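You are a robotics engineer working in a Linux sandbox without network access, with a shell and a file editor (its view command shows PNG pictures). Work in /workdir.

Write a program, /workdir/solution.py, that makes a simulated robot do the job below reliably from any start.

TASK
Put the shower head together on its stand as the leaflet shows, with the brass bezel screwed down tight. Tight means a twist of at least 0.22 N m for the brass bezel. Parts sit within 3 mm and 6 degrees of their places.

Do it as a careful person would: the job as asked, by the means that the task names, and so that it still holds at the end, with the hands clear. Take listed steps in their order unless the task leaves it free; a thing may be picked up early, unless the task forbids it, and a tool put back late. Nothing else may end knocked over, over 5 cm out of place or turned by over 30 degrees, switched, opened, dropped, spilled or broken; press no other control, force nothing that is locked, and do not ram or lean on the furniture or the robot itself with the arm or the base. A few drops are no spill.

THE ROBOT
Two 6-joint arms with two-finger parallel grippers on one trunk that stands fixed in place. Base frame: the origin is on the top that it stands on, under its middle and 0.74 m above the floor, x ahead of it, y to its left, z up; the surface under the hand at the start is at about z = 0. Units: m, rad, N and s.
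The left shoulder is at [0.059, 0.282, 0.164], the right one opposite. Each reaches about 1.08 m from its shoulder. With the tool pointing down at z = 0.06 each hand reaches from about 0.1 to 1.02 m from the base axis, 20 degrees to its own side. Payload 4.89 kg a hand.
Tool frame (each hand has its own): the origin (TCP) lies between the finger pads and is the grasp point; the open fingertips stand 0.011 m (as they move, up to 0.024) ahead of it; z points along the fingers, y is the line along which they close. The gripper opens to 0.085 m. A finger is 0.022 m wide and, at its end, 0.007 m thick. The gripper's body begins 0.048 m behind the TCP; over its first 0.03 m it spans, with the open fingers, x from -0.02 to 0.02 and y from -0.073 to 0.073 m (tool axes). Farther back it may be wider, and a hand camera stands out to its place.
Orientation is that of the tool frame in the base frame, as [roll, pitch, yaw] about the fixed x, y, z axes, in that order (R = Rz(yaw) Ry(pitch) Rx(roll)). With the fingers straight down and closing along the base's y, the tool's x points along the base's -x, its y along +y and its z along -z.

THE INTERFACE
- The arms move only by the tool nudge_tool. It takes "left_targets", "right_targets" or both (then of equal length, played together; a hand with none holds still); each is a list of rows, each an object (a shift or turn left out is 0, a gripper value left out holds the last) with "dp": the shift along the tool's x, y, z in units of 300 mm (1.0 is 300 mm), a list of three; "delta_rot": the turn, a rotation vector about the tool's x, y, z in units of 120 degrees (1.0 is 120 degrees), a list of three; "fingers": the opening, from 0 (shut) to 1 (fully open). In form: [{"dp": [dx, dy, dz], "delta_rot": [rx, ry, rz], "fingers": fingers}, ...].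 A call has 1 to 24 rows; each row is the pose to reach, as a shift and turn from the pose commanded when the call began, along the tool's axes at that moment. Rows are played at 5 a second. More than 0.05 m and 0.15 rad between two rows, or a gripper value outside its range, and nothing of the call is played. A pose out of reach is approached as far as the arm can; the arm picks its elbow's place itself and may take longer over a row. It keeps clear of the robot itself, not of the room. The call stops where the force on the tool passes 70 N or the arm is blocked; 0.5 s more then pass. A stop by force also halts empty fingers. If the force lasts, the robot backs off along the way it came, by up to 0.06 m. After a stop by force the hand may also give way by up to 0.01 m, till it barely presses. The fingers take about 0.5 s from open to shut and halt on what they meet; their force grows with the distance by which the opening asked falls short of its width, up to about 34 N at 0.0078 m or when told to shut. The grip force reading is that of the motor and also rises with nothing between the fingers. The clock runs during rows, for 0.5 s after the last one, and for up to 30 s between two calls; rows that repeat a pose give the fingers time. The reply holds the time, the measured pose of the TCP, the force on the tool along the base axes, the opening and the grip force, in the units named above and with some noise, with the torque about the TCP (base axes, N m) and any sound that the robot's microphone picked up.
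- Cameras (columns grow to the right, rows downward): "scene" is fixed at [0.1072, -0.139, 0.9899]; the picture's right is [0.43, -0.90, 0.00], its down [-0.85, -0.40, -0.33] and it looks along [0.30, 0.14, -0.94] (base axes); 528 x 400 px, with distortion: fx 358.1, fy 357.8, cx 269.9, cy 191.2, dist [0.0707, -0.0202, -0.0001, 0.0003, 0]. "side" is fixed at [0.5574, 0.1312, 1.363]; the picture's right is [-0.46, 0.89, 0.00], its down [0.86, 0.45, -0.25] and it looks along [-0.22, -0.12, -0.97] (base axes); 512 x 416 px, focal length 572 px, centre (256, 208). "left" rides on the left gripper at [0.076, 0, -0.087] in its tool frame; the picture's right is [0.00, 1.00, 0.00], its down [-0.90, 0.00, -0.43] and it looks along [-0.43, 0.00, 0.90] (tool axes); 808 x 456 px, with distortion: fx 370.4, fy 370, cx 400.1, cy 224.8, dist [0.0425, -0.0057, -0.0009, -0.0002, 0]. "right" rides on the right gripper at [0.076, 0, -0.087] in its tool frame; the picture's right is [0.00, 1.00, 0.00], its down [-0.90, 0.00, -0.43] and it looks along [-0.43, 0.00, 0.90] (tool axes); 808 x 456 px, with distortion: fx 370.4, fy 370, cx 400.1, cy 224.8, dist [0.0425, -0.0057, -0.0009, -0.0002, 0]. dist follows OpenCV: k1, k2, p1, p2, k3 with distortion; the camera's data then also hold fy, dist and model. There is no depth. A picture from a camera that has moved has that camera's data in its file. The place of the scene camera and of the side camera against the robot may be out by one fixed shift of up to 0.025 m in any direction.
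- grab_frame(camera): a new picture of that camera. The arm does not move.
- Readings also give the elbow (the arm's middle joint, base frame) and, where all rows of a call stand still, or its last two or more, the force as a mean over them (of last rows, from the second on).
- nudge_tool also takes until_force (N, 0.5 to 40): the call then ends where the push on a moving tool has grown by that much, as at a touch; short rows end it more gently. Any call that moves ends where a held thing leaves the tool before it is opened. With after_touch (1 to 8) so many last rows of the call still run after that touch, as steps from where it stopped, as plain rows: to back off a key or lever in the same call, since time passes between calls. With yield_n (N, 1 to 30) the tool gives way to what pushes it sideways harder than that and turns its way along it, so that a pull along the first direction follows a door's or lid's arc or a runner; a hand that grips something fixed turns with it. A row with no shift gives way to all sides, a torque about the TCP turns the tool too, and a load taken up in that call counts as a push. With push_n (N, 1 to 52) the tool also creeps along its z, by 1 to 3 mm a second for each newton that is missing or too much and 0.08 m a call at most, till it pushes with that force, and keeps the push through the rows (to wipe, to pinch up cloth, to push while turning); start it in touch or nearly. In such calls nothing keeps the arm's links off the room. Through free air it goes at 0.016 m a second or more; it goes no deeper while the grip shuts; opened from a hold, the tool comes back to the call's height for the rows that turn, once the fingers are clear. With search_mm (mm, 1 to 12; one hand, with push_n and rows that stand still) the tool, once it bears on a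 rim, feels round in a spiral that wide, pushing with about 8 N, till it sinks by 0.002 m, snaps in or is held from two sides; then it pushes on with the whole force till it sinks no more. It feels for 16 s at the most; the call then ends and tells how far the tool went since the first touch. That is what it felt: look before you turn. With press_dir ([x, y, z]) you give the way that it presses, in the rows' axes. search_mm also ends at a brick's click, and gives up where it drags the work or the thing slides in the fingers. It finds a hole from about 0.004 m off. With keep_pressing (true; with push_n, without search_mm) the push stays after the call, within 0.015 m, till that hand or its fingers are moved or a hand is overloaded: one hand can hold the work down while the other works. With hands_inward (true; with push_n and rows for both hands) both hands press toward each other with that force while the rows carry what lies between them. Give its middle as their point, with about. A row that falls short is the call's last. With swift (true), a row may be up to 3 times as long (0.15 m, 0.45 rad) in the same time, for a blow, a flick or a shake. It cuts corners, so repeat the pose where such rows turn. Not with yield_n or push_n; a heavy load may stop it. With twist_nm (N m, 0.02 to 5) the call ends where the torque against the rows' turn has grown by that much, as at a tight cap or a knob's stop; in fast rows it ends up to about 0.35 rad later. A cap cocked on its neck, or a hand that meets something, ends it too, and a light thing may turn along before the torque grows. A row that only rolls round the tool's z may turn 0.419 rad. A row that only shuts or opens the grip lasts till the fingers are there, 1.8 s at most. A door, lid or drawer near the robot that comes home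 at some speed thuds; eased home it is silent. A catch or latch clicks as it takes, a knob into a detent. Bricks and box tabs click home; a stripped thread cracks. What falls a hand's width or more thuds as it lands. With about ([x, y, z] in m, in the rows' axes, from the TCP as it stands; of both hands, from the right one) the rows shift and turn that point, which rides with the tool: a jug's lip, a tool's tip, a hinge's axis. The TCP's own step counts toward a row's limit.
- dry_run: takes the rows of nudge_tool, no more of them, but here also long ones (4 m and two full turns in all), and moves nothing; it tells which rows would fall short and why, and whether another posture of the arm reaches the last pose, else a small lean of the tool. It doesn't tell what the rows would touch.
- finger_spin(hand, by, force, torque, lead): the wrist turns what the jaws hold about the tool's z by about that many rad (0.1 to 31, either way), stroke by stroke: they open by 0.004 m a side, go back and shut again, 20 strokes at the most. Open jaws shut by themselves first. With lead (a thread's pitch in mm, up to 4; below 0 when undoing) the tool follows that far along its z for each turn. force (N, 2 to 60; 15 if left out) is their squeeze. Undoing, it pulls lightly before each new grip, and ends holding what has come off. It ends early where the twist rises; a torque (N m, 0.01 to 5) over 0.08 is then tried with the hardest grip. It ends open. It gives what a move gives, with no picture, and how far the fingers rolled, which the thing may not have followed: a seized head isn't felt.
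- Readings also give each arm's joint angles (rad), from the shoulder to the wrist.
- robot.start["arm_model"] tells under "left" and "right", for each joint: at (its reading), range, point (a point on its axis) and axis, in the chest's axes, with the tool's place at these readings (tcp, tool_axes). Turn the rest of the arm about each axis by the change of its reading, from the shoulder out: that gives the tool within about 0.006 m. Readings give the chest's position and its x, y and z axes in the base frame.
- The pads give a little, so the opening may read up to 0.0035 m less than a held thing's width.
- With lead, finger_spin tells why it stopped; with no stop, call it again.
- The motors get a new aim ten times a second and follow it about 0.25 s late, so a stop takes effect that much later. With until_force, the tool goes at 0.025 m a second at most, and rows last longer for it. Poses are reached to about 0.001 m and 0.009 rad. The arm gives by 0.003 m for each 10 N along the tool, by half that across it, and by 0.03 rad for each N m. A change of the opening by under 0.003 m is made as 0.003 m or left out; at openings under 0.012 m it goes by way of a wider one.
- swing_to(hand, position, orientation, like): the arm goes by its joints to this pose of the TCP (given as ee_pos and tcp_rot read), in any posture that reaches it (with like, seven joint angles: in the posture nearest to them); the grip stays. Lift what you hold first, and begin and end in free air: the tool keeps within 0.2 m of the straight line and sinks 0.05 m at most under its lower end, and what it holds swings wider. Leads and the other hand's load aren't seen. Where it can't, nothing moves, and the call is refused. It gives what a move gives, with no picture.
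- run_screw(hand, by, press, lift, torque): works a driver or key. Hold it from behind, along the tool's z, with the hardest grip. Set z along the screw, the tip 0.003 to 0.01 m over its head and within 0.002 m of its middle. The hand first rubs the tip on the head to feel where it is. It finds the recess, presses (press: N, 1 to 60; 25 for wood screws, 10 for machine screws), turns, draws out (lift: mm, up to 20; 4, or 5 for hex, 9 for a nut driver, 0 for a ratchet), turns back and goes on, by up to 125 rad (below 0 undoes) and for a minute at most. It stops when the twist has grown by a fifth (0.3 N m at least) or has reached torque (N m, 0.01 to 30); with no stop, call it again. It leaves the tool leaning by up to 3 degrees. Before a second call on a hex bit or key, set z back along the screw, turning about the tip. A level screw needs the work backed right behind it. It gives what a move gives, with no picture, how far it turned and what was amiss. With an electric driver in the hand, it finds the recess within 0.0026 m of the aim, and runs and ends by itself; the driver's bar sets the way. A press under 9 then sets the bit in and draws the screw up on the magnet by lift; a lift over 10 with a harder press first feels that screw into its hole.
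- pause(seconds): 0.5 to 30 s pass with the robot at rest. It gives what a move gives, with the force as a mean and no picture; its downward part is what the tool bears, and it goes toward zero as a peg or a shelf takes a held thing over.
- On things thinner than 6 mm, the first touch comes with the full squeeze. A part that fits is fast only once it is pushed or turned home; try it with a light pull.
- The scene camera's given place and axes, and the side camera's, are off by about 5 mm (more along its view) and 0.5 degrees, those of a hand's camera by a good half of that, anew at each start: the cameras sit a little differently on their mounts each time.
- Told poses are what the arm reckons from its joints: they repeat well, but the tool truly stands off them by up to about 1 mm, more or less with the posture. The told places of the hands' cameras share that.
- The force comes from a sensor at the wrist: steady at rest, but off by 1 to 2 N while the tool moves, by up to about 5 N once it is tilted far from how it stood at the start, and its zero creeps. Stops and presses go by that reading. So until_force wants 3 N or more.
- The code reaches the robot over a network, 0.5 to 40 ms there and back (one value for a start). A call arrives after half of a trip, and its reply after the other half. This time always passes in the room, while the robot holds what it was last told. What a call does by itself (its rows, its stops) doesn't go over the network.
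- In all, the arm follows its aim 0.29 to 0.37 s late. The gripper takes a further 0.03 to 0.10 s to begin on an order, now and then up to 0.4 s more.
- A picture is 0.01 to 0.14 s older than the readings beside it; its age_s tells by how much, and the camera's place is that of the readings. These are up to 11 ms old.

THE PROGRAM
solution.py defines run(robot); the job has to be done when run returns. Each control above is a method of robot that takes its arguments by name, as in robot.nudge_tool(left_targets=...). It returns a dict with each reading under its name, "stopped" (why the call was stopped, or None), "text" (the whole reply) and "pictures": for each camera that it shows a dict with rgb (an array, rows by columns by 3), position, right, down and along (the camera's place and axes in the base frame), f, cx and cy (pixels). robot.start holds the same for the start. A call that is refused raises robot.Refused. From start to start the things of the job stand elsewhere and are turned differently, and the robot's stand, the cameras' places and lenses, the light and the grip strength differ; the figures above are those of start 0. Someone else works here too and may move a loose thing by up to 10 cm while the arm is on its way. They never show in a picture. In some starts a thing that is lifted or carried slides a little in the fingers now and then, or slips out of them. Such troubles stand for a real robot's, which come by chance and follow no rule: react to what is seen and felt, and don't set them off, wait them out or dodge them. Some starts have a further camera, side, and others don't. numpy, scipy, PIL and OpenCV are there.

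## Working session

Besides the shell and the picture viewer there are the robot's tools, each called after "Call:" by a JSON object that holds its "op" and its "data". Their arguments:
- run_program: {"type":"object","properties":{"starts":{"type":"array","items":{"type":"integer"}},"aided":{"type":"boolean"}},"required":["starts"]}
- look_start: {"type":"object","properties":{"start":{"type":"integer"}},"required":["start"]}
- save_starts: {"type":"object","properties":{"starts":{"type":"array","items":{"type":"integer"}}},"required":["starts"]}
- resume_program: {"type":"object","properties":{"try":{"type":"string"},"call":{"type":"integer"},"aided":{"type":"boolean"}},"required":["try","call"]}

Start 0 reads:
clock: 0.0
left_ee_pos: [0.629, 0.2837, 0.3065]
left_tcp_rot: [3.141, 0.0, 3.142]
left_wrist_force: [0.0, 0.0, 0.0]
left_wrist_torque: [0.0, 0.0, 0.0]
left_opening: 0.0853
left_gripper_force: 0.1
left_joint angles: [0.003, 0.187, 0.0, 1.47, 1.656, 1.571, 0.003]
left_elbow: [0.139, 0.413, 0.5821]
right_ee_pos: [0.6284, -0.2729, 0.3149]
right_tcp_rot: [-3.141, 0.0, 3.142]
right_wrist_force: [0.0, 0.0, 0.0]
right_wrist_torque: [0.0, 0.0, 0.0]
right_opening: 0.0853
right_gripper_force: 0.1
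right_joint angles: [0.023, 0.19, 0.0, 1.442, 1.632, 1.571, 0.023]
right_elbow: [0.1399, -0.4109, 0.581]
chest position: [-0.0003, 0.0002, 0.164]
chest axes: [[1.0, -0.0002, 0.0], [0.0002, 1.0, 0.0], [0.0, 0.0, 1.0]]
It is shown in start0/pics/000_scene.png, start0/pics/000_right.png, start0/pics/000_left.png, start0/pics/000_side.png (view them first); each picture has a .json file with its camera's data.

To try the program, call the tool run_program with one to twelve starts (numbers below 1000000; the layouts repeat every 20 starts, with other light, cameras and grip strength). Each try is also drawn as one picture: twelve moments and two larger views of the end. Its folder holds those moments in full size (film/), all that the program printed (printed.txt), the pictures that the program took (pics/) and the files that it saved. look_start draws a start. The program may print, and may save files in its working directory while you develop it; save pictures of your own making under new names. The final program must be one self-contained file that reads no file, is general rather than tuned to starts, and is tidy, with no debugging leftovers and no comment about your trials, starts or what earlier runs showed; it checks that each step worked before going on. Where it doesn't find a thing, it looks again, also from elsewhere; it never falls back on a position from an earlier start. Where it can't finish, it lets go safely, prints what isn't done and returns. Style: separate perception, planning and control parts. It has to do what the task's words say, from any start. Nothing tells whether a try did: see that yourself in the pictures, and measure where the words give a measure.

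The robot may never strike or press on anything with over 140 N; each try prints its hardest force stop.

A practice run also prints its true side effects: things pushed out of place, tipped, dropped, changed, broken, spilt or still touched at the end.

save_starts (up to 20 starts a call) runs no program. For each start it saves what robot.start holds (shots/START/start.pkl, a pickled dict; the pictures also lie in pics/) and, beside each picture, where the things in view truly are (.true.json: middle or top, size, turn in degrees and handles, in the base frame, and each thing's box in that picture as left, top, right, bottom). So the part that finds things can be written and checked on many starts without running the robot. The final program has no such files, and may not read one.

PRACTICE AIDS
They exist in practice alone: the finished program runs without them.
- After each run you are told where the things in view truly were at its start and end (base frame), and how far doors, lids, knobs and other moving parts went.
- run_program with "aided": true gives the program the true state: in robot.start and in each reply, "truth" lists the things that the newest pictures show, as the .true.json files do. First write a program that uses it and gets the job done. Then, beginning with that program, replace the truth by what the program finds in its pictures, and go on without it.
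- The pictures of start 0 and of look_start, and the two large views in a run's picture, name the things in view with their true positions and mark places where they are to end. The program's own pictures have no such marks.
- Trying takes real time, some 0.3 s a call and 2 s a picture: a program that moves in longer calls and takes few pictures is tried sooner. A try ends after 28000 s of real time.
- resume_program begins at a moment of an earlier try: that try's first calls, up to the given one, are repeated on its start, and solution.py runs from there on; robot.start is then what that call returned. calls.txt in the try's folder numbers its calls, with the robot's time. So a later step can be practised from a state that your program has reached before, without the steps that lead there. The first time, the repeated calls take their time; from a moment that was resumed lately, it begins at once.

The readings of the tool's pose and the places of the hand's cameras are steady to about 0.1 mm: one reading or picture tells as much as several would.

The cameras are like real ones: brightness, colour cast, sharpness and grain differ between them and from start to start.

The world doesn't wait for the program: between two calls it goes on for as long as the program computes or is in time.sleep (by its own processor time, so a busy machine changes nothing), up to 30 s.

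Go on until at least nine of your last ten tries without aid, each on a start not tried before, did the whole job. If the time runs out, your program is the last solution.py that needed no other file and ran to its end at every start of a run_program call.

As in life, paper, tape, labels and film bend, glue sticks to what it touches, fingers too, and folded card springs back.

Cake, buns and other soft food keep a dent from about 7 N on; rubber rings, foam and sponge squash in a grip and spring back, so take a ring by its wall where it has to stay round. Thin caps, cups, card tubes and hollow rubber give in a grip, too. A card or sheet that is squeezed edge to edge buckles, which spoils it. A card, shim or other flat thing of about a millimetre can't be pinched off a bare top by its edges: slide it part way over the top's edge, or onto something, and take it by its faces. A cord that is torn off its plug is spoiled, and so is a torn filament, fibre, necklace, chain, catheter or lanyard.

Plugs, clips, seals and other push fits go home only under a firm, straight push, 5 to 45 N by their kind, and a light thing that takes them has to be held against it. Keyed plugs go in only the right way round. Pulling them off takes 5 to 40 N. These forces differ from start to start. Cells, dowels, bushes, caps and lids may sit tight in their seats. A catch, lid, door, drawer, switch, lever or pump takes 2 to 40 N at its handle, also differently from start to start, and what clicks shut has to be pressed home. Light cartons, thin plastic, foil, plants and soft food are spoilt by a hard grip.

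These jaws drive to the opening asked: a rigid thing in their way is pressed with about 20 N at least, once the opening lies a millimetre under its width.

```bash
cd /workdir; ls -laR . | head -50; cat start0/pics/*.json; nproc; free -g; python3 -c "import cv2, scipy, numpy; print(cv2.__version__, scipy.__version__, numpy.__version__)"
```

```text
.:
total 16
drwxr-xr-x  4 agent agent 4096 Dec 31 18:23 .
drwxr-xr-x 22 root  root  4096 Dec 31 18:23 ..
drwxr-xr-x  2 agent agent 4096 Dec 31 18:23 pics
drwxr-xr-x  3 agent agent 4096 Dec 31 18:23 start0

./pics:
total 8
drwxr-xr-x 2 agent agent 4096 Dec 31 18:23 .
drwxr-xr-x 4 agent agent 4096 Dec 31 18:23 ..

./start0:
total 12
drwxr-xr-x 3 agent agent 4096 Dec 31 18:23 .
drwxr-xr-x 4 agent agent 4096 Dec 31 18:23 ..
drwxr-xr-x 2 agent agent 4096 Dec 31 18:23 pics

./start0/pics:
total 1436
drwxr-xr-x 2 agent agent   4096 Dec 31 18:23 .
drwxr-xr-x 3 agent agent   4096 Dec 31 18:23 ..
-rw-r--r-- 1 agent agent    277 Jan  1  1970 000_left.json
-rw-r--r-- 1 agent agent 446622 Jan  1  1970 000_left.png
-rw-r--r-- 1 agent agent    273 Jan  1  1970 000_right.json
-rw-r--r-- 1 agent agent 391579 Jan  1  1970 000_right.png
-rw-r--r-- 1 agent agent    277 Jan  1  1970 000_scene.json
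-rw-r--r-- 1 agent agent 282386 Jan  1  1970 000_scene.png
-rw-r--r-- 1 agent agent    195 Jan  1  1970 000_side.json
-rw-r--r-- 1 agent agent 316654 Jan  1  1970 000_side.png
{"position": [0.5523, 0.2828, 0.3938], "right": [-0.0007, 1.0, -0.0018], "down": [0.9021, 0.0013, 0.4315], "along": [0.4315, -0.0012, -0.9021], "f": 370.4, "cx": 400.1, "cy": 224.8, "fy": 370.0, "dist": [0.0425, -0.0057, -0.0009, -0.0002, 0], "model": "radial", "age_s": 0.043}{"position": [0.5521, -0.2717, 0.4014], "right": [-0.0, 1.0, -0.0014], "down": [0.9024, 0.0006, 0.431], "along": [0.431, -0.0012, -0.9024], "f": 370.4, "cx": 400.1, "cy": 224.8, "fy": 370.0, "dist": [0.0425, -0.0057, -0.0009, -0.0002, 0], "model": "radial", "age_s": 0.053}{"position": [0.1072, -0.139, 0.9899], "right": [0.4284, -0.9036, 0.0], "down": [-0.8533, -0.4046, -0.3288], "along": [0.2971, 0.1409, -0.9444], "f": 358.1, "cx": 269.9, "cy": 191.2, "fy": 357.8, "dist": [0.0707, -0.0202, -0.0001, 0.0003, 0], "model": "radial", "age_s": 0.023}{"position": [0.5574, 0.1312, 1.363], "right": [-0.461, 0.8874, 0.0], "down": [0.8593, 0.4465, -0.2495], "along": [-0.2214, -0.115, -0.9684], "f": 571.5, "cx": 256.0, "cy": 208.0, "age_s": 0.049}2
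               total        used        free      shared  buff/cache   available
Mem:               3           0           3           0           0           3
Swap:              0           0           0
4.12.0 1.16.1 2.3.5
```

View /workdir/start0/pics/000_scene.png

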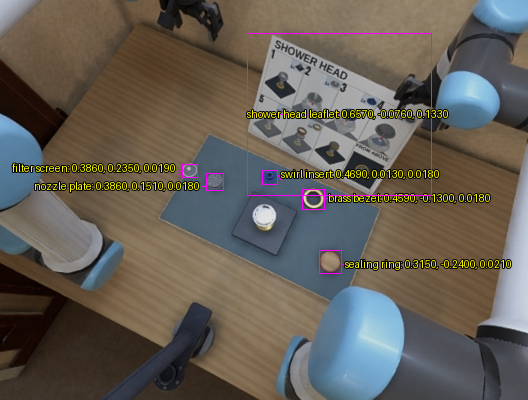

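View /workdir/start0/pics/000_right.png

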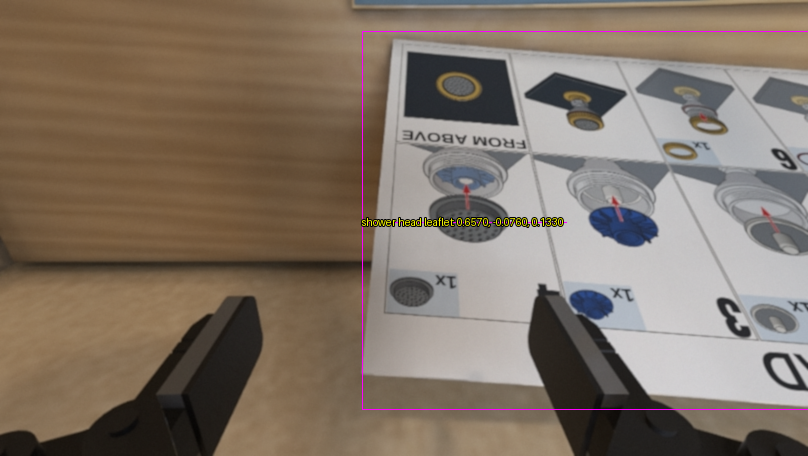

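View /workdir/start0/pics/000_left.png

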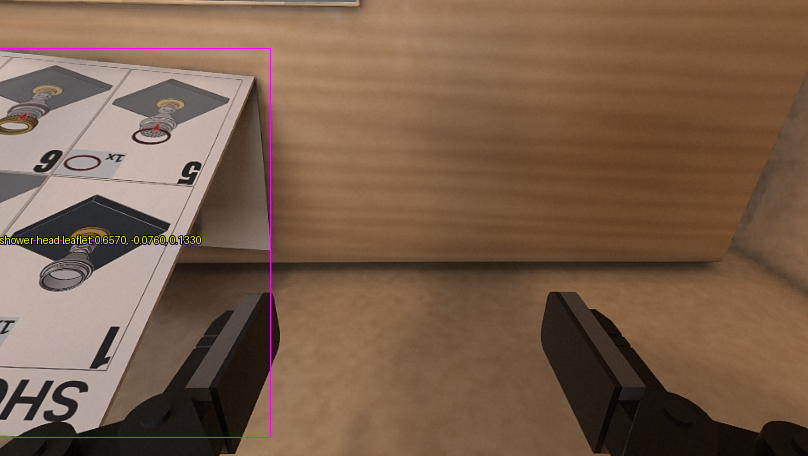

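View /workdir/start0/pics/000_side.png

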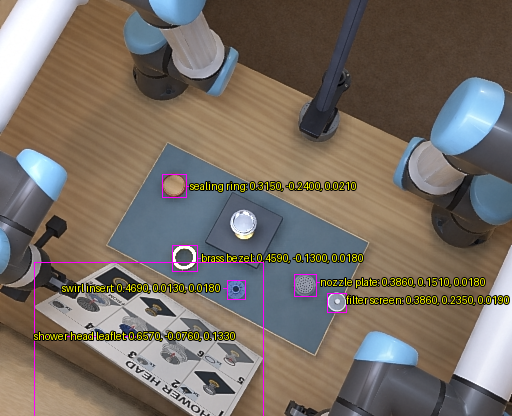

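Call:
{"op": "save_starts", "data": {"starts": [0,1,2,3,4,5,6,7,8,9,10,11,12,13,14,15,16,17,18,19]}}

```text
shots/0: start.pkl, pics/000_scene.true.json, pics/000_right.true.json, pics/000_left.true.json, pics/000_side.true.json
shots/1: start.pkl, pics/000_scene.true.json, pics/000_right.true.json, pics/000_left.true.json, pics/000_side.true.json
shots/2: start.pkl, pics/000_scene.true.json, pics/000_right.true.json, pics/000_left.true.json, pics/000_side.true.json
shots/3: start.pkl, pics/000_scene.true.json, pics/000_right.true.json, pics/000_left.true.json, pics/000_side.true.json
shots/4: start.pkl, pics/000_scene.true.json, pics/000_right.true.json, pics/000_left.true.json, pics/000_side.true.json
shots/5: start.pkl, pics/000_scene.true.json, pics/000_right.true.json, pics/000_left.true.json, pics/000_side.true.json
shots/6: start.pkl, pics/000_scene.true.json, pics/000_right.true.json, pics/000_left.true.json
shots/7: start.pkl, pics/000_scene.true.json, pics/000_right.true.json, pics/000_left.true.json, pics/000_side.true.json
shots/8: start.pkl, pics/000_scene.true.json, pics/000_right.true.json, pics/000_left.true.json, pics/000_side.true.json
shots/9: start.pkl, pics/000_scene.true.json, pics/000_right.true.json, pics/000_left.true.json, pics/000_side.true.json
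shots/10: start.pkl, pics/000_scene.true.json, pics/000_right.true.json, pics/000_left.true.json, pics/000_side.true.json
shots/11: start.pkl, pics/000_scene.true.json, pics/000_right.true.json, pics/000_left.true.json, pics/000_side.true.json
shots/12: start.pkl, pics/000_scene.true.json, pics/000_right.true.json, pics/000_left.true.json, pics/000_side.true.json
shots/13: start.pkl, pics/000_scene.true.json, pics/000_right.true.json, pics/000_left.true.json, pics/000_side.true.json
shots/14: start.pkl, pics/000_scene.true.json, pics/000_right.true.json, pics/000_left.true.json, pics/000_side.true.json
shots/15: start.pkl, pics/000_scene.true.json, pics/000_right.true.json, pics/000_left.true.json, pics/000_side.true.json
shots/16: start.pkl, pics/000_scene.true.json, pics/000_right.true.json, pics/000_left.true.json, pics/000_side.true.json
shots/17: start.pkl, pics/000_scene.true.json, pics/000_right.true.json, pics/000_left.true.json, pics/000_side.true.json
shots/18: start.pkl, pics/000_scene.true.json, pics/000_right.true.json, pics/000_left.true.json, pics/000_side.true.json
shots/19: start.pkl, pics/000_scene.true.json, pics/000_right.true.json, pics/000_left.true.json, pics/000_side.true.json
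```

```bash
cd /workdir; ls -R shots | head -40; cat shots/0/pics/*scene.true.json
```

```text
shots:
0
1
10
11
12
13
14
15
16
17
18
19
2
3
4
5
6
7
8
9

shots/0:
pics
start.pkl

shots/0/pics:
000_left.json
000_left.png
000_left.true.json
000_right.json
000_right.png
000_right.true.json
000_scene.json
000_scene.png
000_scene.true.json
000_side.json
000_side.png
000_side.true.json

{"time_s": 0.0, "things": [{"name": "filter screen", "centre": [0.386, 0.235, 0.019], "size": [0.044, 0.044, 0.017], "yaw": 125.0, "tilt": 0, "foot_top_z": [0.01, 0.027], "box": [182, 164, 197, 177]}, {"name": "swirl insert", "centre": [0.469, 0.013, 0.018], "size": [0.044, 0.044, 0.016], "yaw": -111.0, "tilt": 0, "foot_top_z": [0.01, 0.026], "box": [262, 170, 277, 184]}, {"name": "nozzle plate", "centre": [0.386, 0.151, 0.018], "size": [0.051, 0.051, 0.015], "yaw": 136.0, "tilt": 0, "foot_top_z": [0.01, 0.025], "box": [206, 173, 223, 190]}, {"name": "sealing ring", "centre": [0.315, -0.24, 0.021], "size": [0.059, 0.059, 0.004], "yaw": -90.0, "tilt": 0, "foot_top_z": [0.019, 0.023], "box": [319, 250, 341, 273]}, {"name": "brass bezel", "centre": [0.459, -0.13, 0.018], "size": [0.06, 0.06, 0.015], "yaw": -89.0, "tilt": 0, "foot_top_z": [0.01, 0.025], "box": [302, 189, 324, 209]}, {"name": "shower head leaflet", "centre": [0.657, -0.076, 0.133], "size": [0.42, 0.193, 0.265], "yaw": -95.0, "tilt": 0, "foot_top_z": [0.0, 0.265], "box": [247, 33, 431, 195]}]}
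```

```bash
cd /workdir; cat > /tmp/a.py <<'E'
import json,pickle,numpy as np,cv2
np.set_printoptions(precision=3,suppress=True,linewidth=200)
ims=[]
for s in range(20):
    t=json.load(open(f'shots/{s}/pics/000_scene.true.json'))
    d=pickle.load(open(f'shots/{s}/start.pkl','rb'))
    print(s, 'L',d['left_ee_pos'],'R',d['right_ee_pos'],'chest',d['chest position'], 'cam',d['pictures']['scene']['position'], d['pictures']['scene']['rgb'].shape)
    for th in t['things']: print('   ',th['name'],th['centre'],th['size'],th['yaw'],th['tilt'],th['foot_top_z'])
    ims.append(cv2.resize(d['pictures']['scene']['rgb'][...,::-1],(528,400)))
for k in range(2):
    sub=ims[k*12:(k+1)*12]
    while len(sub)<12: sub.append(np.zeros_like(ims[0]))
    cv2.imwrite(f'/tmp/m{k}.png',np.vstack([np.hstack(sub[i*4:(i+1)*4]) for i in range(3)]))
for k,v in d.items():
    if k!='pictures': print(k,v)
print({k:v for k,v in d['pictures']['left'].items() if k!='rgb'})
E
python3 /tmp/a.py
```

```text
0 L [0.629, 0.2837, 0.3065] R [0.6284, -0.2729, 0.3149] chest [-0.0003, 0.0002, 0.164] cam [ 0.107 -0.139  0.99 ] (400, 528, 3)
    filter screen [0.386, 0.235, 0.019] [0.044, 0.044, 0.017] 125.0 0 [0.01, 0.027]
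    swirl insert [0.469, 0.013, 0.018] [0.044, 0.044, 0.016] -111.0 0 [0.01, 0.026]
    nozzle plate [0.386, 0.151, 0.018] [0.051, 0.051, 0.015] 136.0 0 [0.01, 0.025]
    sealing ring [0.315, -0.24, 0.021] [0.059, 0.059, 0.004] -90.0 0 [0.019, 0.023]
    brass bezel [0.459, -0.13, 0.018] [0.06, 0.06, 0.015] -89.0 0 [0.01, 0.025]
    shower head leaflet [0.657, -0.076, 0.133] [0.42, 0.193, 0.265] -95.0 0 [0.0, 0.265]
1 L [0.4561, 0.1328, 0.3855] R [0.6173, -0.4047, 0.2845] chest [-0.0003, -0.0002, 0.164] cam [0.075 0.353 0.902] (400, 528, 3)
    filter screen [0.222, 0.153, 0.019] [0.044, 0.044, 0.017] 153.0 0 [0.01, 0.027]
    swirl insert [0.474, -0.098, 0.018] [0.044, 0.044, 0.016] 103.0 0 [0.01, 0.026]
    nozzle plate [0.499, 0.096, 0.018] [0.051, 0.051, 0.015] -142.0 0 [0.01, 0.025]
    sealing ring [0.315, -0.19, 0.021] [0.059, 0.059, 0.004] -90.0 0 [0.019, 0.023]
    brass bezel [0.483, -0.192, 0.018] [0.06, 0.06, 0.015] 136.0 0 [0.01, 0.025]
    shower head leaflet [0.668, 0.014, 0.133] [0.42, 0.193, 0.265] -92.0 0 [0.0, 0.265]
    shower head shell [0.335, 0.015, 0.062] [0.14, 0.14, 0.104] -90.0 0 [0.01, 0.114]
    shower head board [0.37, 0.015, 0.011] [0.56, 0.3, 0.021] -90.0 0 [0.0, 0.021]
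2 L [0.5598, 0.0421, 0.3568] R [0.6589, -0.4192, 0.2985] chest [-0.0001, -0.0, 0.1641] cam [0.458 0.53  0.702] (400, 528, 3)
    filter screen [0.273, 0.098, 0.019] [0.044, 0.044, 0.017] -88.0 0 [0.01, 0.027]
    swirl insert [0.376, -0.158, 0.018] [0.044, 0.044, 0.016] 45.0 0 [0.01, 0.026]
    nozzle plate [0.493, -0.002, 0.018] [0.051, 0.051, 0.015] 51.0 0 [0.01, 0.025]
    sealing ring [0.315, -0.24, 0.021] [0.059, 0.059, 0.004] -90.0 0 [0.019, 0.023]
    brass bezel [0.44, -0.25, 0.018] [0.06, 0.06, 0.015] -90.0 0 [0.01, 0.025]
    shower head leaflet [0.657, -0.054, 0.133] [0.42, 0.193, 0.265] -87.0 0 [0.0, 0.265]
    shower head shell [0.335, -0.035, 0.062] [0.14, 0.14, 0.104] -90.0 0 [0.01, 0.114]
    shower head board [0.37, -0.035, 0.011] [0.56, 0.3, 0.021] -90.0 0 [0.0, 0.021]
3 L [0.5269, 0.1922, 0.3825] R [0.5787, -0.1864, 0.3604] chest [-0.0, 0.0, 0.164] cam [0.057 0.003 1.009] (400, 528, 3)
    filter screen [0.177, 0.182, 0.019] [0.044, 0.044, 0.017] 45.0 0 [0.01, 0.027]
    swirl insert [0.436, -0.001, 0.018] [0.044, 0.044, 0.016] 161.0 0 [0.01, 0.026]
    nozzle plate [0.395, 0.173, 0.018] [0.051, 0.051, 0.015] -61.0 0 [0.01, 0.025]
    sealing ring [0.265, -0.19, 0.021] [0.059, 0.059, 0.004] -90.0 0 [0.019, 0.023]
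    brass bezel [0.372, -0.132, 0.018] [0.06, 0.06, 0.015] 155.0 0 [0.01, 0.025]
    shower head leaflet [0.621, -0.026, 0.133] [0.42, 0.193, 0.265] -89.0 0 [0.0, 0.265]
4 L [0.5645, 0.2523, 0.3277] R [0.5225, -0.2043, 0.2875] chest [0.0001, 0.0001, 0.164] cam [0.201 0.631 0.717] (400, 528, 3)
    filter screen [0.268, 0.19, 0.019] [0.044, 0.044, 0.017] 76.0 0 [0.01, 0.027]
    swirl insert [0.496, -0.047, 0.018] [0.044, 0.044, 0.016] 43.0 0 [0.01, 0.026]
    nozzle plate [0.406, 0.207, 0.018] [0.051, 0.051, 0.015] -21.0 0 [0.01, 0.025]
    sealing ring [0.315, -0.19, 0.021] [0.059, 0.059, 0.004] -90.0 0 [0.019, 0.023]
    brass bezel [0.49, -0.159, 0.018] [0.06, 0.06, 0.015] 122.0 0 [0.01, 0.025]
    shower head leaflet [0.657, -0.024, 0.133] [0.42, 0.193, 0.265] -91.0 0 [0.0, 0.265]
    shower head shell [0.335, 0.015, 0.062] [0.14, 0.14, 0.104] -90.0 0 [0.01, 0.114]
    shower head board [0.37, 0.015, 0.011] [0.56, 0.3, 0.021] -90.0 0 [0.0, 0.021]
5 L [0.6577, 0.3239, 0.3037] R [0.6648, -0.3692, 0.3083] chest [0.0, -0.0001, 0.164] cam [-0.081 -0.004  0.821] (400, 528, 3)
    filter screen [0.264, 0.188, 0.019] [0.044, 0.044, 0.017] -32.0 0 [0.01, 0.027]
    swirl insert [0.494, 0.076, 0.018] [0.044, 0.044, 0.016] -18.0 0 [0.01, 0.026]
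    nozzle plate [0.404, 0.175, 0.018] [0.051, 0.051, 0.015] 171.0 0 [0.01, 0.025]
    sealing ring [0.315, -0.24, 0.021] [0.059, 0.059, 0.004] -90.0 0 [0.019, 0.023]
    brass bezel [0.41, -0.249, 0.018] [0.06, 0.06, 0.015] 99.0 0 [0.01, 0.025]
    shower head leaflet [0.657, -0.046, 0.133] [0.42, 0.193, 0.265] -92.0 0 [0.0, 0.265]
6 L [0.6284, 0.2251, 0.3105] R [0.4945, -0.2657, 0.3131] chest [0.0001, -0.0, 0.1637] cam [ 0.147 -0.039  1.028] (400, 528, 3)
    filter screen [0.234, 0.138, 0.019] [0.044, 0.044, 0.017] 143.0 0 [0.01, 0.027]
    swirl insert [0.509, -0.002, 0.018] [0.044, 0.044, 0.016] -170.0 0 [0.01, 0.026]
    nozzle plate [0.356, 0.202, 0.018] [0.051, 0.051, 0.015] -118.0 0 [0.01, 0.025]
    sealing ring [0.315, -0.19, 0.021] [0.059, 0.059, 0.004] -90.0 0 [0.019, 0.023]
    brass bezel [0.432, -0.152, 0.018] [0.06, 0.06, 0.015] 165.0 0 [0.01, 0.025]
    shower head leaflet [0.666, 0.031, 0.133] [0.42, 0.193, 0.265] -90.0 0 [0.0, 0.265]
    shower head shell [0.335, 0.015, 0.062] [0.14, 0.14, 0.104] -90.0 0 [0.01, 0.114]
    shower head board [0.37, 0.015, 0.011] [0.56, 0.3, 0.021] -90.0 0 [0.0, 0.021]
7 L [0.5932, 0.1933, 0.3252] R [0.5192, -0.212, 0.285] chest [-0.0, -0.0, 0.1638] cam [0.44  0.618 0.689] (400, 528, 3)
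    filter screen [0.226, 0.061, 0.019] [0.044, 0.044, 0.017] -77.0 0 [0.01, 0.027]
    swirl insert [0.494, 0.018, 0.018] [0.044, 0.044, 0.016] 27.0 0 [0.01, 0.026]
    nozzle plate [0.346, 0.148, 0.018] [0.051, 0.051, 0.015] 150.0 0 [0.01, 0.025]
    sealing ring [0.315, -0.19, 0.021] [0.059, 0.059, 0.004] -90.0 0 [0.019, 0.023]
    brass bezel [0.467, -0.127, 0.018] [0.06, 0.06, 0.015] -97.0 0 [0.01, 0.025]
    shower head leaflet [0.65, -0.093, 0.133] [0.42, 0.193, 0.265] -91.0 0 [0.0, 0.265]
    shower head shell [0.335, 0.015, 0.062] [0.14, 0.14, 0.104] -90.0 0 [0.01, 0.114]
    shower head board [0.37, 0.015, 0.011] [0.56, 0.3, 0.021] -90.0 0 [0.0, 0.021]
8 L [0.4729, 0.045, 0.3874] R [0.5668, -0.4817, 0.308] chest [-0.0001, -0.0002, 0.1641] cam [-0.061  0.229  0.886] (400, 528, 3)
    filter screen [0.252, -0.149, 0.019] [0.044, 0.044, 0.017] 34.0 0 [0.01, 0.027]
    swirl insert [0.453, -0.065, 0.018] [0.044, 0.044, 0.016] 154.0 0 [0.01, 0.026]
    nozzle plate [0.485, 0.035, 0.018] [0.051, 0.051, 0.015] -178.0 0 [0.01, 0.025]
    sealing ring [0.315, -0.24, 0.021] [0.059, 0.059, 0.004] -90.0 0 [0.019, 0.023]
    brass bezel [0.444, -0.227, 0.018] [0.06, 0.06, 0.015] 14.0 0 [0.01, 0.025]
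    shower head leaflet [0.636, 0.001, 0.133] [0.42, 0.193, 0.265] -90.0 0 [0.0, 0.265]
    shower head shell [0.335, -0.035, 0.062] [0.14, 0.14, 0.104] -90.0 0 [0.01, 0.114]
    shower head board [0.37, -0.035, 0.011] [0.56, 0.3, 0.021] -90.0 0 [0.0, 0.021]
9 L [0.5609, -0.0278, 0.3223] R [0.5208, -0.5415, 0.2822] chest [0.0001, -0.0, 0.1639] cam [0.63  0.432 0.725] (400, 528, 3)
    filter screen [0.242, 0.027, 0.019] [0.044, 0.044, 0.017] -16.0 0 [0.01, 0.027]
    swirl insert [0.452, -0.047, 0.018] [0.044, 0.044, 0.016] 53.0 0 [0.01, 0.026]
    nozzle plate [0.471, -0.243, 0.018] [0.051, 0.051, 0.015] -137.0 0 [0.01, 0.025]
    sealing ring [0.315, -0.29, 0.021] [0.059, 0.059, 0.004] -90.0 0 [0.019, 0.023]
    brass bezel [0.35, -0.21, 0.018] [0.06, 0.06, 0.015] 179.0 0 [0.01, 0.025]
    shower head leaflet [0.661, -0.006, 0.133] [0.42, 0.193, 0.265] -87.0 0 [0.0, 0.265]
    shower head shell [0.335, -0.085, 0.062] [0.14, 0.14, 0.104] -90.0 0 [0.01, 0.114]
    shower head board [0.37, -0.085, 0.011] [0.56, 0.3, 0.021] -90.0 0 [0.0, 0.021]
10 L [0.5308, 0.337, 0.3753] R [0.465, -0.0943, 0.374] chest [0.0001, -0.0001, 0.1641] cam [ 0.433 -0.51   0.753] (400, 528, 3)
    filter screen [0.259, 0.234, 0.019] [0.044, 0.044, 0.017] 100.0 0 [0.01, 0.027]
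    swirl insert [0.392, -0.136, 0.018] [0.044, 0.044, 0.016] -96.0 0 [0.01, 0.026]
    nozzle plate [0.405, 0.208, 0.018] [0.051, 0.051, 0.015] -64.0 0 [0.01, 0.025]
    sealing ring [0.265, -0.14, 0.021] [0.059, 0.059, 0.004] -90.0 0 [0.019, 0.023]
    brass bezel [0.448, 0.021, 0.018] [0.06, 0.06, 0.015] -14.0 0 [0.01, 0.025]
    shower head leaflet [0.604, 0.083, 0.133] [0.42, 0.193, 0.265] -90.0 0 [0.0, 0.265]
    shower head shell [0.285, 0.065, 0.062] [0.14, 0.14, 0.104] -90.0 0 [0.01, 0.114]
    shower head board [0.32, 0.065, 0.011] [0.56, 0.3, 0.021] -90.0 0 [0.0, 0.021]
11 L [0.4672, -0.0831, 0.3574] R [0.4944, -0.6073, 0.34] chest [0.0001, -0.0001, 0.164] cam [0.453 0.479 0.75 ] (400, 528, 3)
    filter screen [0.121, -0.03, 0.019] [0.044, 0.044, 0.017] 146.0 0 [0.01, 0.027]
    swirl insert [0.356, -0.22, 0.018] [0.044, 0.044, 0.016] 18.0 0 [0.01, 0.026]
    nozzle plate [0.289, 0.121, 0.018] [0.051, 0.051, 0.015] -168.0 0 [0.01, 0.025]
    sealing ring [0.215, -0.29, 0.021] [0.059, 0.059, 0.004] -90.0 0 [0.019, 0.023]
    brass bezel [0.34, -0.3, 0.018] [0.06, 0.06, 0.015] -90.0 0 [0.01, 0.025]
    shower head leaflet [0.553, -0.064, 0.133] [0.42, 0.193, 0.265] -85.0 0 [0.0, 0.265]
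    shower head shell [0.235, -0.085, 0.062] [0.14, 0.14, 0.104] -90.0 0 [0.01, 0.114]
    shower head board [0.27, -0.085, 0.011] [0.56, 0.3, 0.021] -90.0 0 [0.0, 0.021]
12 L [0.4723, 0.0488, 0.3871] R [0.5831, -0.4972, 0.3395] chest [0.0, 0.0, 0.1642] cam [0.347 0.5   0.753] (400, 528, 3)
    filter screen [0.189, 0.088, 0.019] [0.044, 0.044, 0.017] 78.0 0 [0.01, 0.027]
    swirl insert [0.379, 0.022, 0.018] [0.044, 0.044, 0.016] 63.0 0 [0.01, 0.026]
    nozzle plate [0.38, -0.119, 0.018] [0.051, 0.051, 0.015] 29.0 0 [0.01, 0.025]
    sealing ring [0.215, -0.29, 0.021] [0.059, 0.059, 0.004] -90.0 0 [0.019, 0.023]
    brass bezel [0.225, -0.21, 0.018] [0.06, 0.06, 0.015] -74.0 0 [0.01, 0.025]
    shower head leaflet [0.554, -0.05, 0.133] [0.42, 0.193, 0.265] -86.0 0 [0.0, 0.265]
    shower head shell [0.235, -0.085, 0.062] [0.14, 0.14, 0.104] -90.0 0 [0.01, 0.114]
13 L [0.3873, -0.0301, 0.364] R [0.463, -0.5259, 0.2791] chest [-0.0001, -0.0001, 0.1638] cam [-0.074  0.232  0.849] (400, 528, 3)
    filter screen [0.158, 0.046, 0.019] [0.044, 0.044, 0.017] -179.0 0 [0.01, 0.027]
    swirl insert [0.402, -0.205, 0.018] [0.044, 0.044, 0.016] -76.0 0 [0.01, 0.026]
    nozzle plate [0.356, -0.081, 0.018] [0.051, 0.051, 0.015] 27.0 0 [0.01, 0.025]
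    sealing ring [0.215, -0.29, 0.021] [0.059, 0.059, 0.004] -90.0 0 [0.019, 0.023]
    brass bezel [0.31, -0.298, 0.018] [0.06, 0.06, 0.015] -19.0 0 [0.01, 0.025]
    shower head leaflet [0.557, -0.188, 0.133] [0.42, 0.193, 0.265] -85.0 0 [0.0, 0.265]
    shower head shell [0.235, -0.085, 0.062] [0.14, 0.14, 0.104] -90.0 0 [0.01, 0.114]
    shower head board [0.27, -0.085, 0.011] [0.56, 0.3, 0.021] -90.0 0 [0.0, 0.021]
14 L [0.5574, 0.3302, 0.3699] R [0.534, -0.1733, 0.3766] chest [0.0002, 0.0, 0.1639] cam [ 0.094 -0.371  0.852] (400, 528, 3)
    filter screen [0.294, 0.207, 0.019] [0.044, 0.044, 0.017] -3.0 0 [0.01, 0.027]
    swirl insert [0.481, 0.095, 0.018] [0.044, 0.044, 0.016] 138.0 0 [0.01, 0.026]
    nozzle plate [0.473, 0.284, 0.018] [0.051, 0.051, 0.015] -63.0 0 [0.01, 0.025]
    sealing ring [0.315, -0.14, 0.021] [0.059, 0.059, 0.004] -90.0 0 [0.019, 0.023]
    brass bezel [0.404, -0.138, 0.018] [0.06, 0.06, 0.015] 132.0 0 [0.01, 0.025]
    shower head leaflet [0.672, 0.152, 0.133] [0.42, 0.193, 0.265] -91.0 0 [0.0, 0.265]
15 L [0.4875, 0.2776, 0.2852] R [0.509, -0.2351, 0.3554] chest [0.0002, -0.0001, 0.164] cam [-0.001  0.42   0.856] (400, 528, 3)
    filter screen [0.263, 0.18, 0.019] [0.044, 0.044, 0.017] -141.0 0 [0.01, 0.027]
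    swirl insert [0.445, 0.189, 0.018] [0.044, 0.044, 0.016] 3.0 0 [0.01, 0.026]
    nozzle plate [0.407, -0.019, 0.018] [0.051, 0.051, 0.015] 156.0 0 [0.01, 0.025]
    sealing ring [0.265, -0.14, 0.021] [0.059, 0.059, 0.004] -90.0 0 [0.019, 0.023]
    brass bezel [0.426, -0.139, 0.018] [0.06, 0.06, 0.015] 79.0 0 [0.01, 0.025]
    shower head leaflet [0.603, 0.037, 0.133] [0.42, 0.193, 0.265] -86.0 0 [0.0, 0.265]
    shower head shell [0.285, 0.065, 0.062] [0.14, 0.14, 0.104] -90.0 0 [0.01, 0.114]
    shower head board [0.32, 0.065, 0.011] [0.56, 0.3, 0.021] -90.0 0 [0.0, 0.021]
16 L [0.5095, 0.2361, 0.3569] R [0.5307, -0.1822, 0.358] chest [-0.0001, -0.0, 0.1641] cam [-0.088  0.579  0.591] (400, 528, 3)
    filter screen [0.395, 0.246, 0.019] [0.044, 0.044, 0.017] -73.0 0 [0.01, 0.027]
    swirl insert [0.446, 0.099, 0.018] [0.044, 0.044, 0.016] -73.0 0 [0.01, 0.026]
    nozzle plate [0.338, 0.135, 0.018] [0.051, 0.051, 0.015] -11.0 0 [0.01, 0.025]
    sealing ring [0.315, -0.19, 0.021] [0.059, 0.059, 0.004] -90.0 0 [0.019, 0.023]
    brass bezel [0.492, -0.028, 0.018] [0.06, 0.06, 0.015] -48.0 0 [0.01, 0.025]
    shower head leaflet [0.674, 0.08, 0.133] [0.42, 0.193, 0.265] -91.0 0 [0.0, 0.265]
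    shower head shell [0.335, 0.015, 0.062] [0.14, 0.14, 0.104] -90.0 0 [0.01, 0.114]
    shower head board [0.37, 0.015, 0.011] [0.56, 0.3, 0.021] -90.0 0 [0.0, 0.021]
17 L [0.5047, 0.2454, 0.3585] R [0.5613, -0.2276, 0.3407] chest [-0.0, -0.0001, 0.164] cam [0.043 0.148 0.96 ] (400, 528, 3)
    filter screen [0.233, 0.171, 0.019] [0.044, 0.044, 0.017] 115.0 0 [0.01, 0.027]
    swirl insert [0.361, 0.111, 0.018] [0.044, 0.044, 0.016] 131.0 0 [0.01, 0.026]
    nozzle plate [0.485, 0.072, 0.018] [0.051, 0.051, 0.015] 178.0 0 [0.01, 0.025]
    sealing ring [0.315, -0.24, 0.021] [0.059, 0.059, 0.004] -90.0 0 [0.019, 0.023]
    brass bezel [0.495, -0.069, 0.018] [0.06, 0.06, 0.015] 176.0 0 [0.01, 0.025]
    shower head leaflet [0.656, -0.072, 0.133] [0.42, 0.193, 0.265] -94.0 0 [0.0, 0.265]
    shower head shell [0.335, -0.035, 0.062] [0.14, 0.14, 0.104] -90.0 0 [0.01, 0.114]
    shower head board [0.37, -0.035, 0.011] [0.56, 0.3, 0.021] -90.0 0 [0.0, 0.021]
18 L [0.612, 0.3128, 0.3185] R [0.5384, -0.1581, 0.3332] chest [0.0, 0.0001, 0.1641] cam [ 0.144 -0.36   0.821] (400, 528, 3)
    filter screen [0.306, 0.357, 0.015] [0.044, 0.044, 0.017] -168.0 19 [-0.002, 0.031]
    swirl insert [0.506, -0.098, 0.018] [0.044, 0.044, 0.016] 59.0 0 [0.01, 0.026]
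    nozzle plate [0.474, 0.164, 0.018] [0.051, 0.051, 0.015] 69.0 0 [0.01, 0.025]
    sealing ring [0.315, -0.14, 0.021] [0.059, 0.059, 0.004] -90.0 0 [0.019, 0.023]
    brass bezel [0.493, 0.006, 0.018] [0.06, 0.06, 0.015] 74.0 0 [0.01, 0.025]
    shower head leaflet [0.669, 0.088, 0.133] [0.42, 0.193, 0.265] -88.0 0 [0.0, 0.265]
    shower head shell [0.335, 0.065, 0.062] [0.14, 0.14, 0.104] -90.0 0 [0.01, 0.114]
    shower head board [0.37, 0.065, 0.011] [0.56, 0.3, 0.021] -90.0 0 [0.0, 0.021]
19 L [0.6376, 0.2108, 0.2779] R [0.5117, -0.2303, 0.3812] chest [-0.0, 0.0001, 0.1641] cam [-0.069 -0.581  0.662] (400, 528, 3)
    filter screen [0.281, 0.192, 0.019] [0.044, 0.044, 0.017] -38.0 0 [0.01, 0.027]
    swirl insert [0.315, 0.103, 0.018] [0.044, 0.044, 0.016] -142.0 0 [0.01, 0.026]
    nozzle plate [0.407, -0.034, 0.018] [0.051, 0.051, 0.015] -105.0 0 [0.01, 0.025]
    sealing ring [0.265, -0.24, 0.021] [0.059, 0.059, 0.004] -90.0 0 [0.019, 0.023]
    brass bezel [0.392, -0.179, 0.018] [0.06, 0.06, 0.015] -164.0 0 [0.01, 0.025]
    shower head leaflet [0.609, -0.125, 0.133] [0.42, 0.193, 0.265] -89.0 0 [0.0, 0.265]
stopped None
text clock: 0.0
left_ee_pos: [0.6376, 0.2108, 0.2779]
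left_tcp_rot: [-3.141, -0.002, -3.141]
left_wrist_force: [0.0, 0.0, 0.0]
left_wrist_torque: [0.0, 0.0, 0.0]
left_opening: 0.0852
left_gripper_force: 0.0
left_joint angles: [0.127, 0.265, 0.0, 1.443, 1.709, 1.571, 0.127]
left_elbow: [0.17, 0.3989, 0.5741]
right_ee_pos: [0.5117, -0.2303, 0.3812]
right_tcp_rot: [-3.141, 0.0, 3.142]
right_wrist_force: [0.0, 0.0, 0.0]
right_wrist_torque: [0.0, 0.0, 0.0]
right_opening: 0.0852
right_gripper_force: 0.0
right_joint angles: [0.12, -0.045, 0.0, 1.529, 1.484, 1.571, 0.12]
right_elbow: [0.0399, -0.4149, 0.589]
chest position: [-0.0, 0.0001, 0.1641]
chest axes: [[1.0, -0.0002, 0.0], [0.0002, 1.0, 0.0], [0.0, 0.0, 1.0]]
clock 0.0
left_ee_pos [0.6376, 0.2108, 0.2779]
left_tcp_rot [-3.141, -0.002, -3.141]
left_wrist_force [0.0, 0.0, 0.0]
left_wrist_torque [0.0, 0.0, 0.0]
left_opening 0.0852
left_gripper_force 0.0
left_joint angles [0.127, 0.265, 0.0, 1.443, 1.709, 1.571, 0.127]
left_elbow [0.17, 0.3989, 0.5741]
right_ee_pos [0.5117, -0.2303, 0.3812]
right_tcp_rot [-3.141, 0.0, 3.142]
right_wrist_force [0.0, 0.0, 0.0]
right_wrist_torque [0.0, 0.0, 0.0]
right_opening 0.0852
right_gripper_force 0.0
right_joint angles [0.12, -0.045, 0.0, 1.529, 1.484, 1.571, 0.12]
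right_elbow [0.0399, -0.4149, 0.589]
chest position [-0.0, 0.0001, 0.1641]
chest axes [[1.0, -0.0002, 0.0], [0.0002, 1.0, 0.0], [0.0, 0.0, 1.0]]
arm_model {'left': {'at': [0.12741, 0.26564, 0.0, 1.44391, 1.70833, 1.57045, 0.12706], 'range': [[-2.96706, 2.96706], [-1.65806, 1.95477], [0.0, 0.0], [0.03491, 2.86234], [-1.15192, 4.76475], [-2.96706, 2.96706], [-3.05433, 3.05433]], 'point': [[0.06, 0.42, 0.0], [0.0425, 0.2831, 0.0], [0.0425, 0.2831, 0.0], [0.1697, 0.3989, 0.4101], [0.5548, 0.3496, 0.356], [0.5387, 0.2236, 0.356], [0.6378, 0.2109, 0.2559]], 'axis': [[0.0, 0.0, -1.0], [0.127, 0.9919, 0.0], [0.0, 0.0, 0.0], [0.127, 0.9919, 0.0], [-0.127, -0.9919, 0.0], [0.9919, -0.127, -0.0011], [0.0011, 0.0002, 1.0]], 'slides': [False, False, False, False, False, False, False], 'tcp': [0.6376, 0.2109, 0.1138], 'tool_axes': [[-1.0, 0.0003, 0.0011], [0.0003, 1.0, -0.0002], [-0.0011, -0.0002, -1.0]]}, 'right': {'at': [0.12043, -0.04573, 0.0, 1.52838, 1.48318, 1.57062, 0.1206], 'range': [[-2.96706, 2.96706], [-1.65806, 1.95477], [0.0, 0.0], [0.03491, 2.86234], [-1.15192, 4.76475], [-2.96706, 2.96706], [-3.05433, 3.05433]], 'point': [[0.06, -0.42, 0.0], [0.0434, -0.283, 0.0], [0.0434, -0.283, 0.0], [0.0399, -0.4154, 0.4246], [0.4276, -0.3685, 0.4591], [0.4123, -0.2424, 0.4591], [0.5116, -0.2304, 0.3591]], 'axis': [[0.0, 0.0, 1.0], [-0.1201, 0.9928, 0.0], [0.0, 0.0, 0.0], [-0.1201, 0.9928, 0.0], [0.1201, -0.9928, 0.0], [-0.9928, -0.1201, -0.0004], [0.0004, 0.0003, -1.0]], 'slides': [False, False, False, False, False, False, False], 'tcp': [0.5117, -0.2303, 0.2171], 'tool_axes': [[-1.0, 0.0003, -0.0004], [0.0003, 1.0, 0.0003], [0.0004, 0.0003, -1.0]]}}
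{'position': array([0.562, 0.21 , 0.365]), 'right': array([0.   , 1.   , 0.001]), 'down': array([ 0.902, -0.001,  0.431]), 'along': array([ 0.431,  0.001, -0.902]), 'f': 370.4, 'cx': 400.1, 'cy': 224.8, 'fy': 370.0, 'dist': array([ 0.043, -0.006, -0.001, -0.   ,  0.   ]), 'model': 'radial', 'age_s': 0.093}
```

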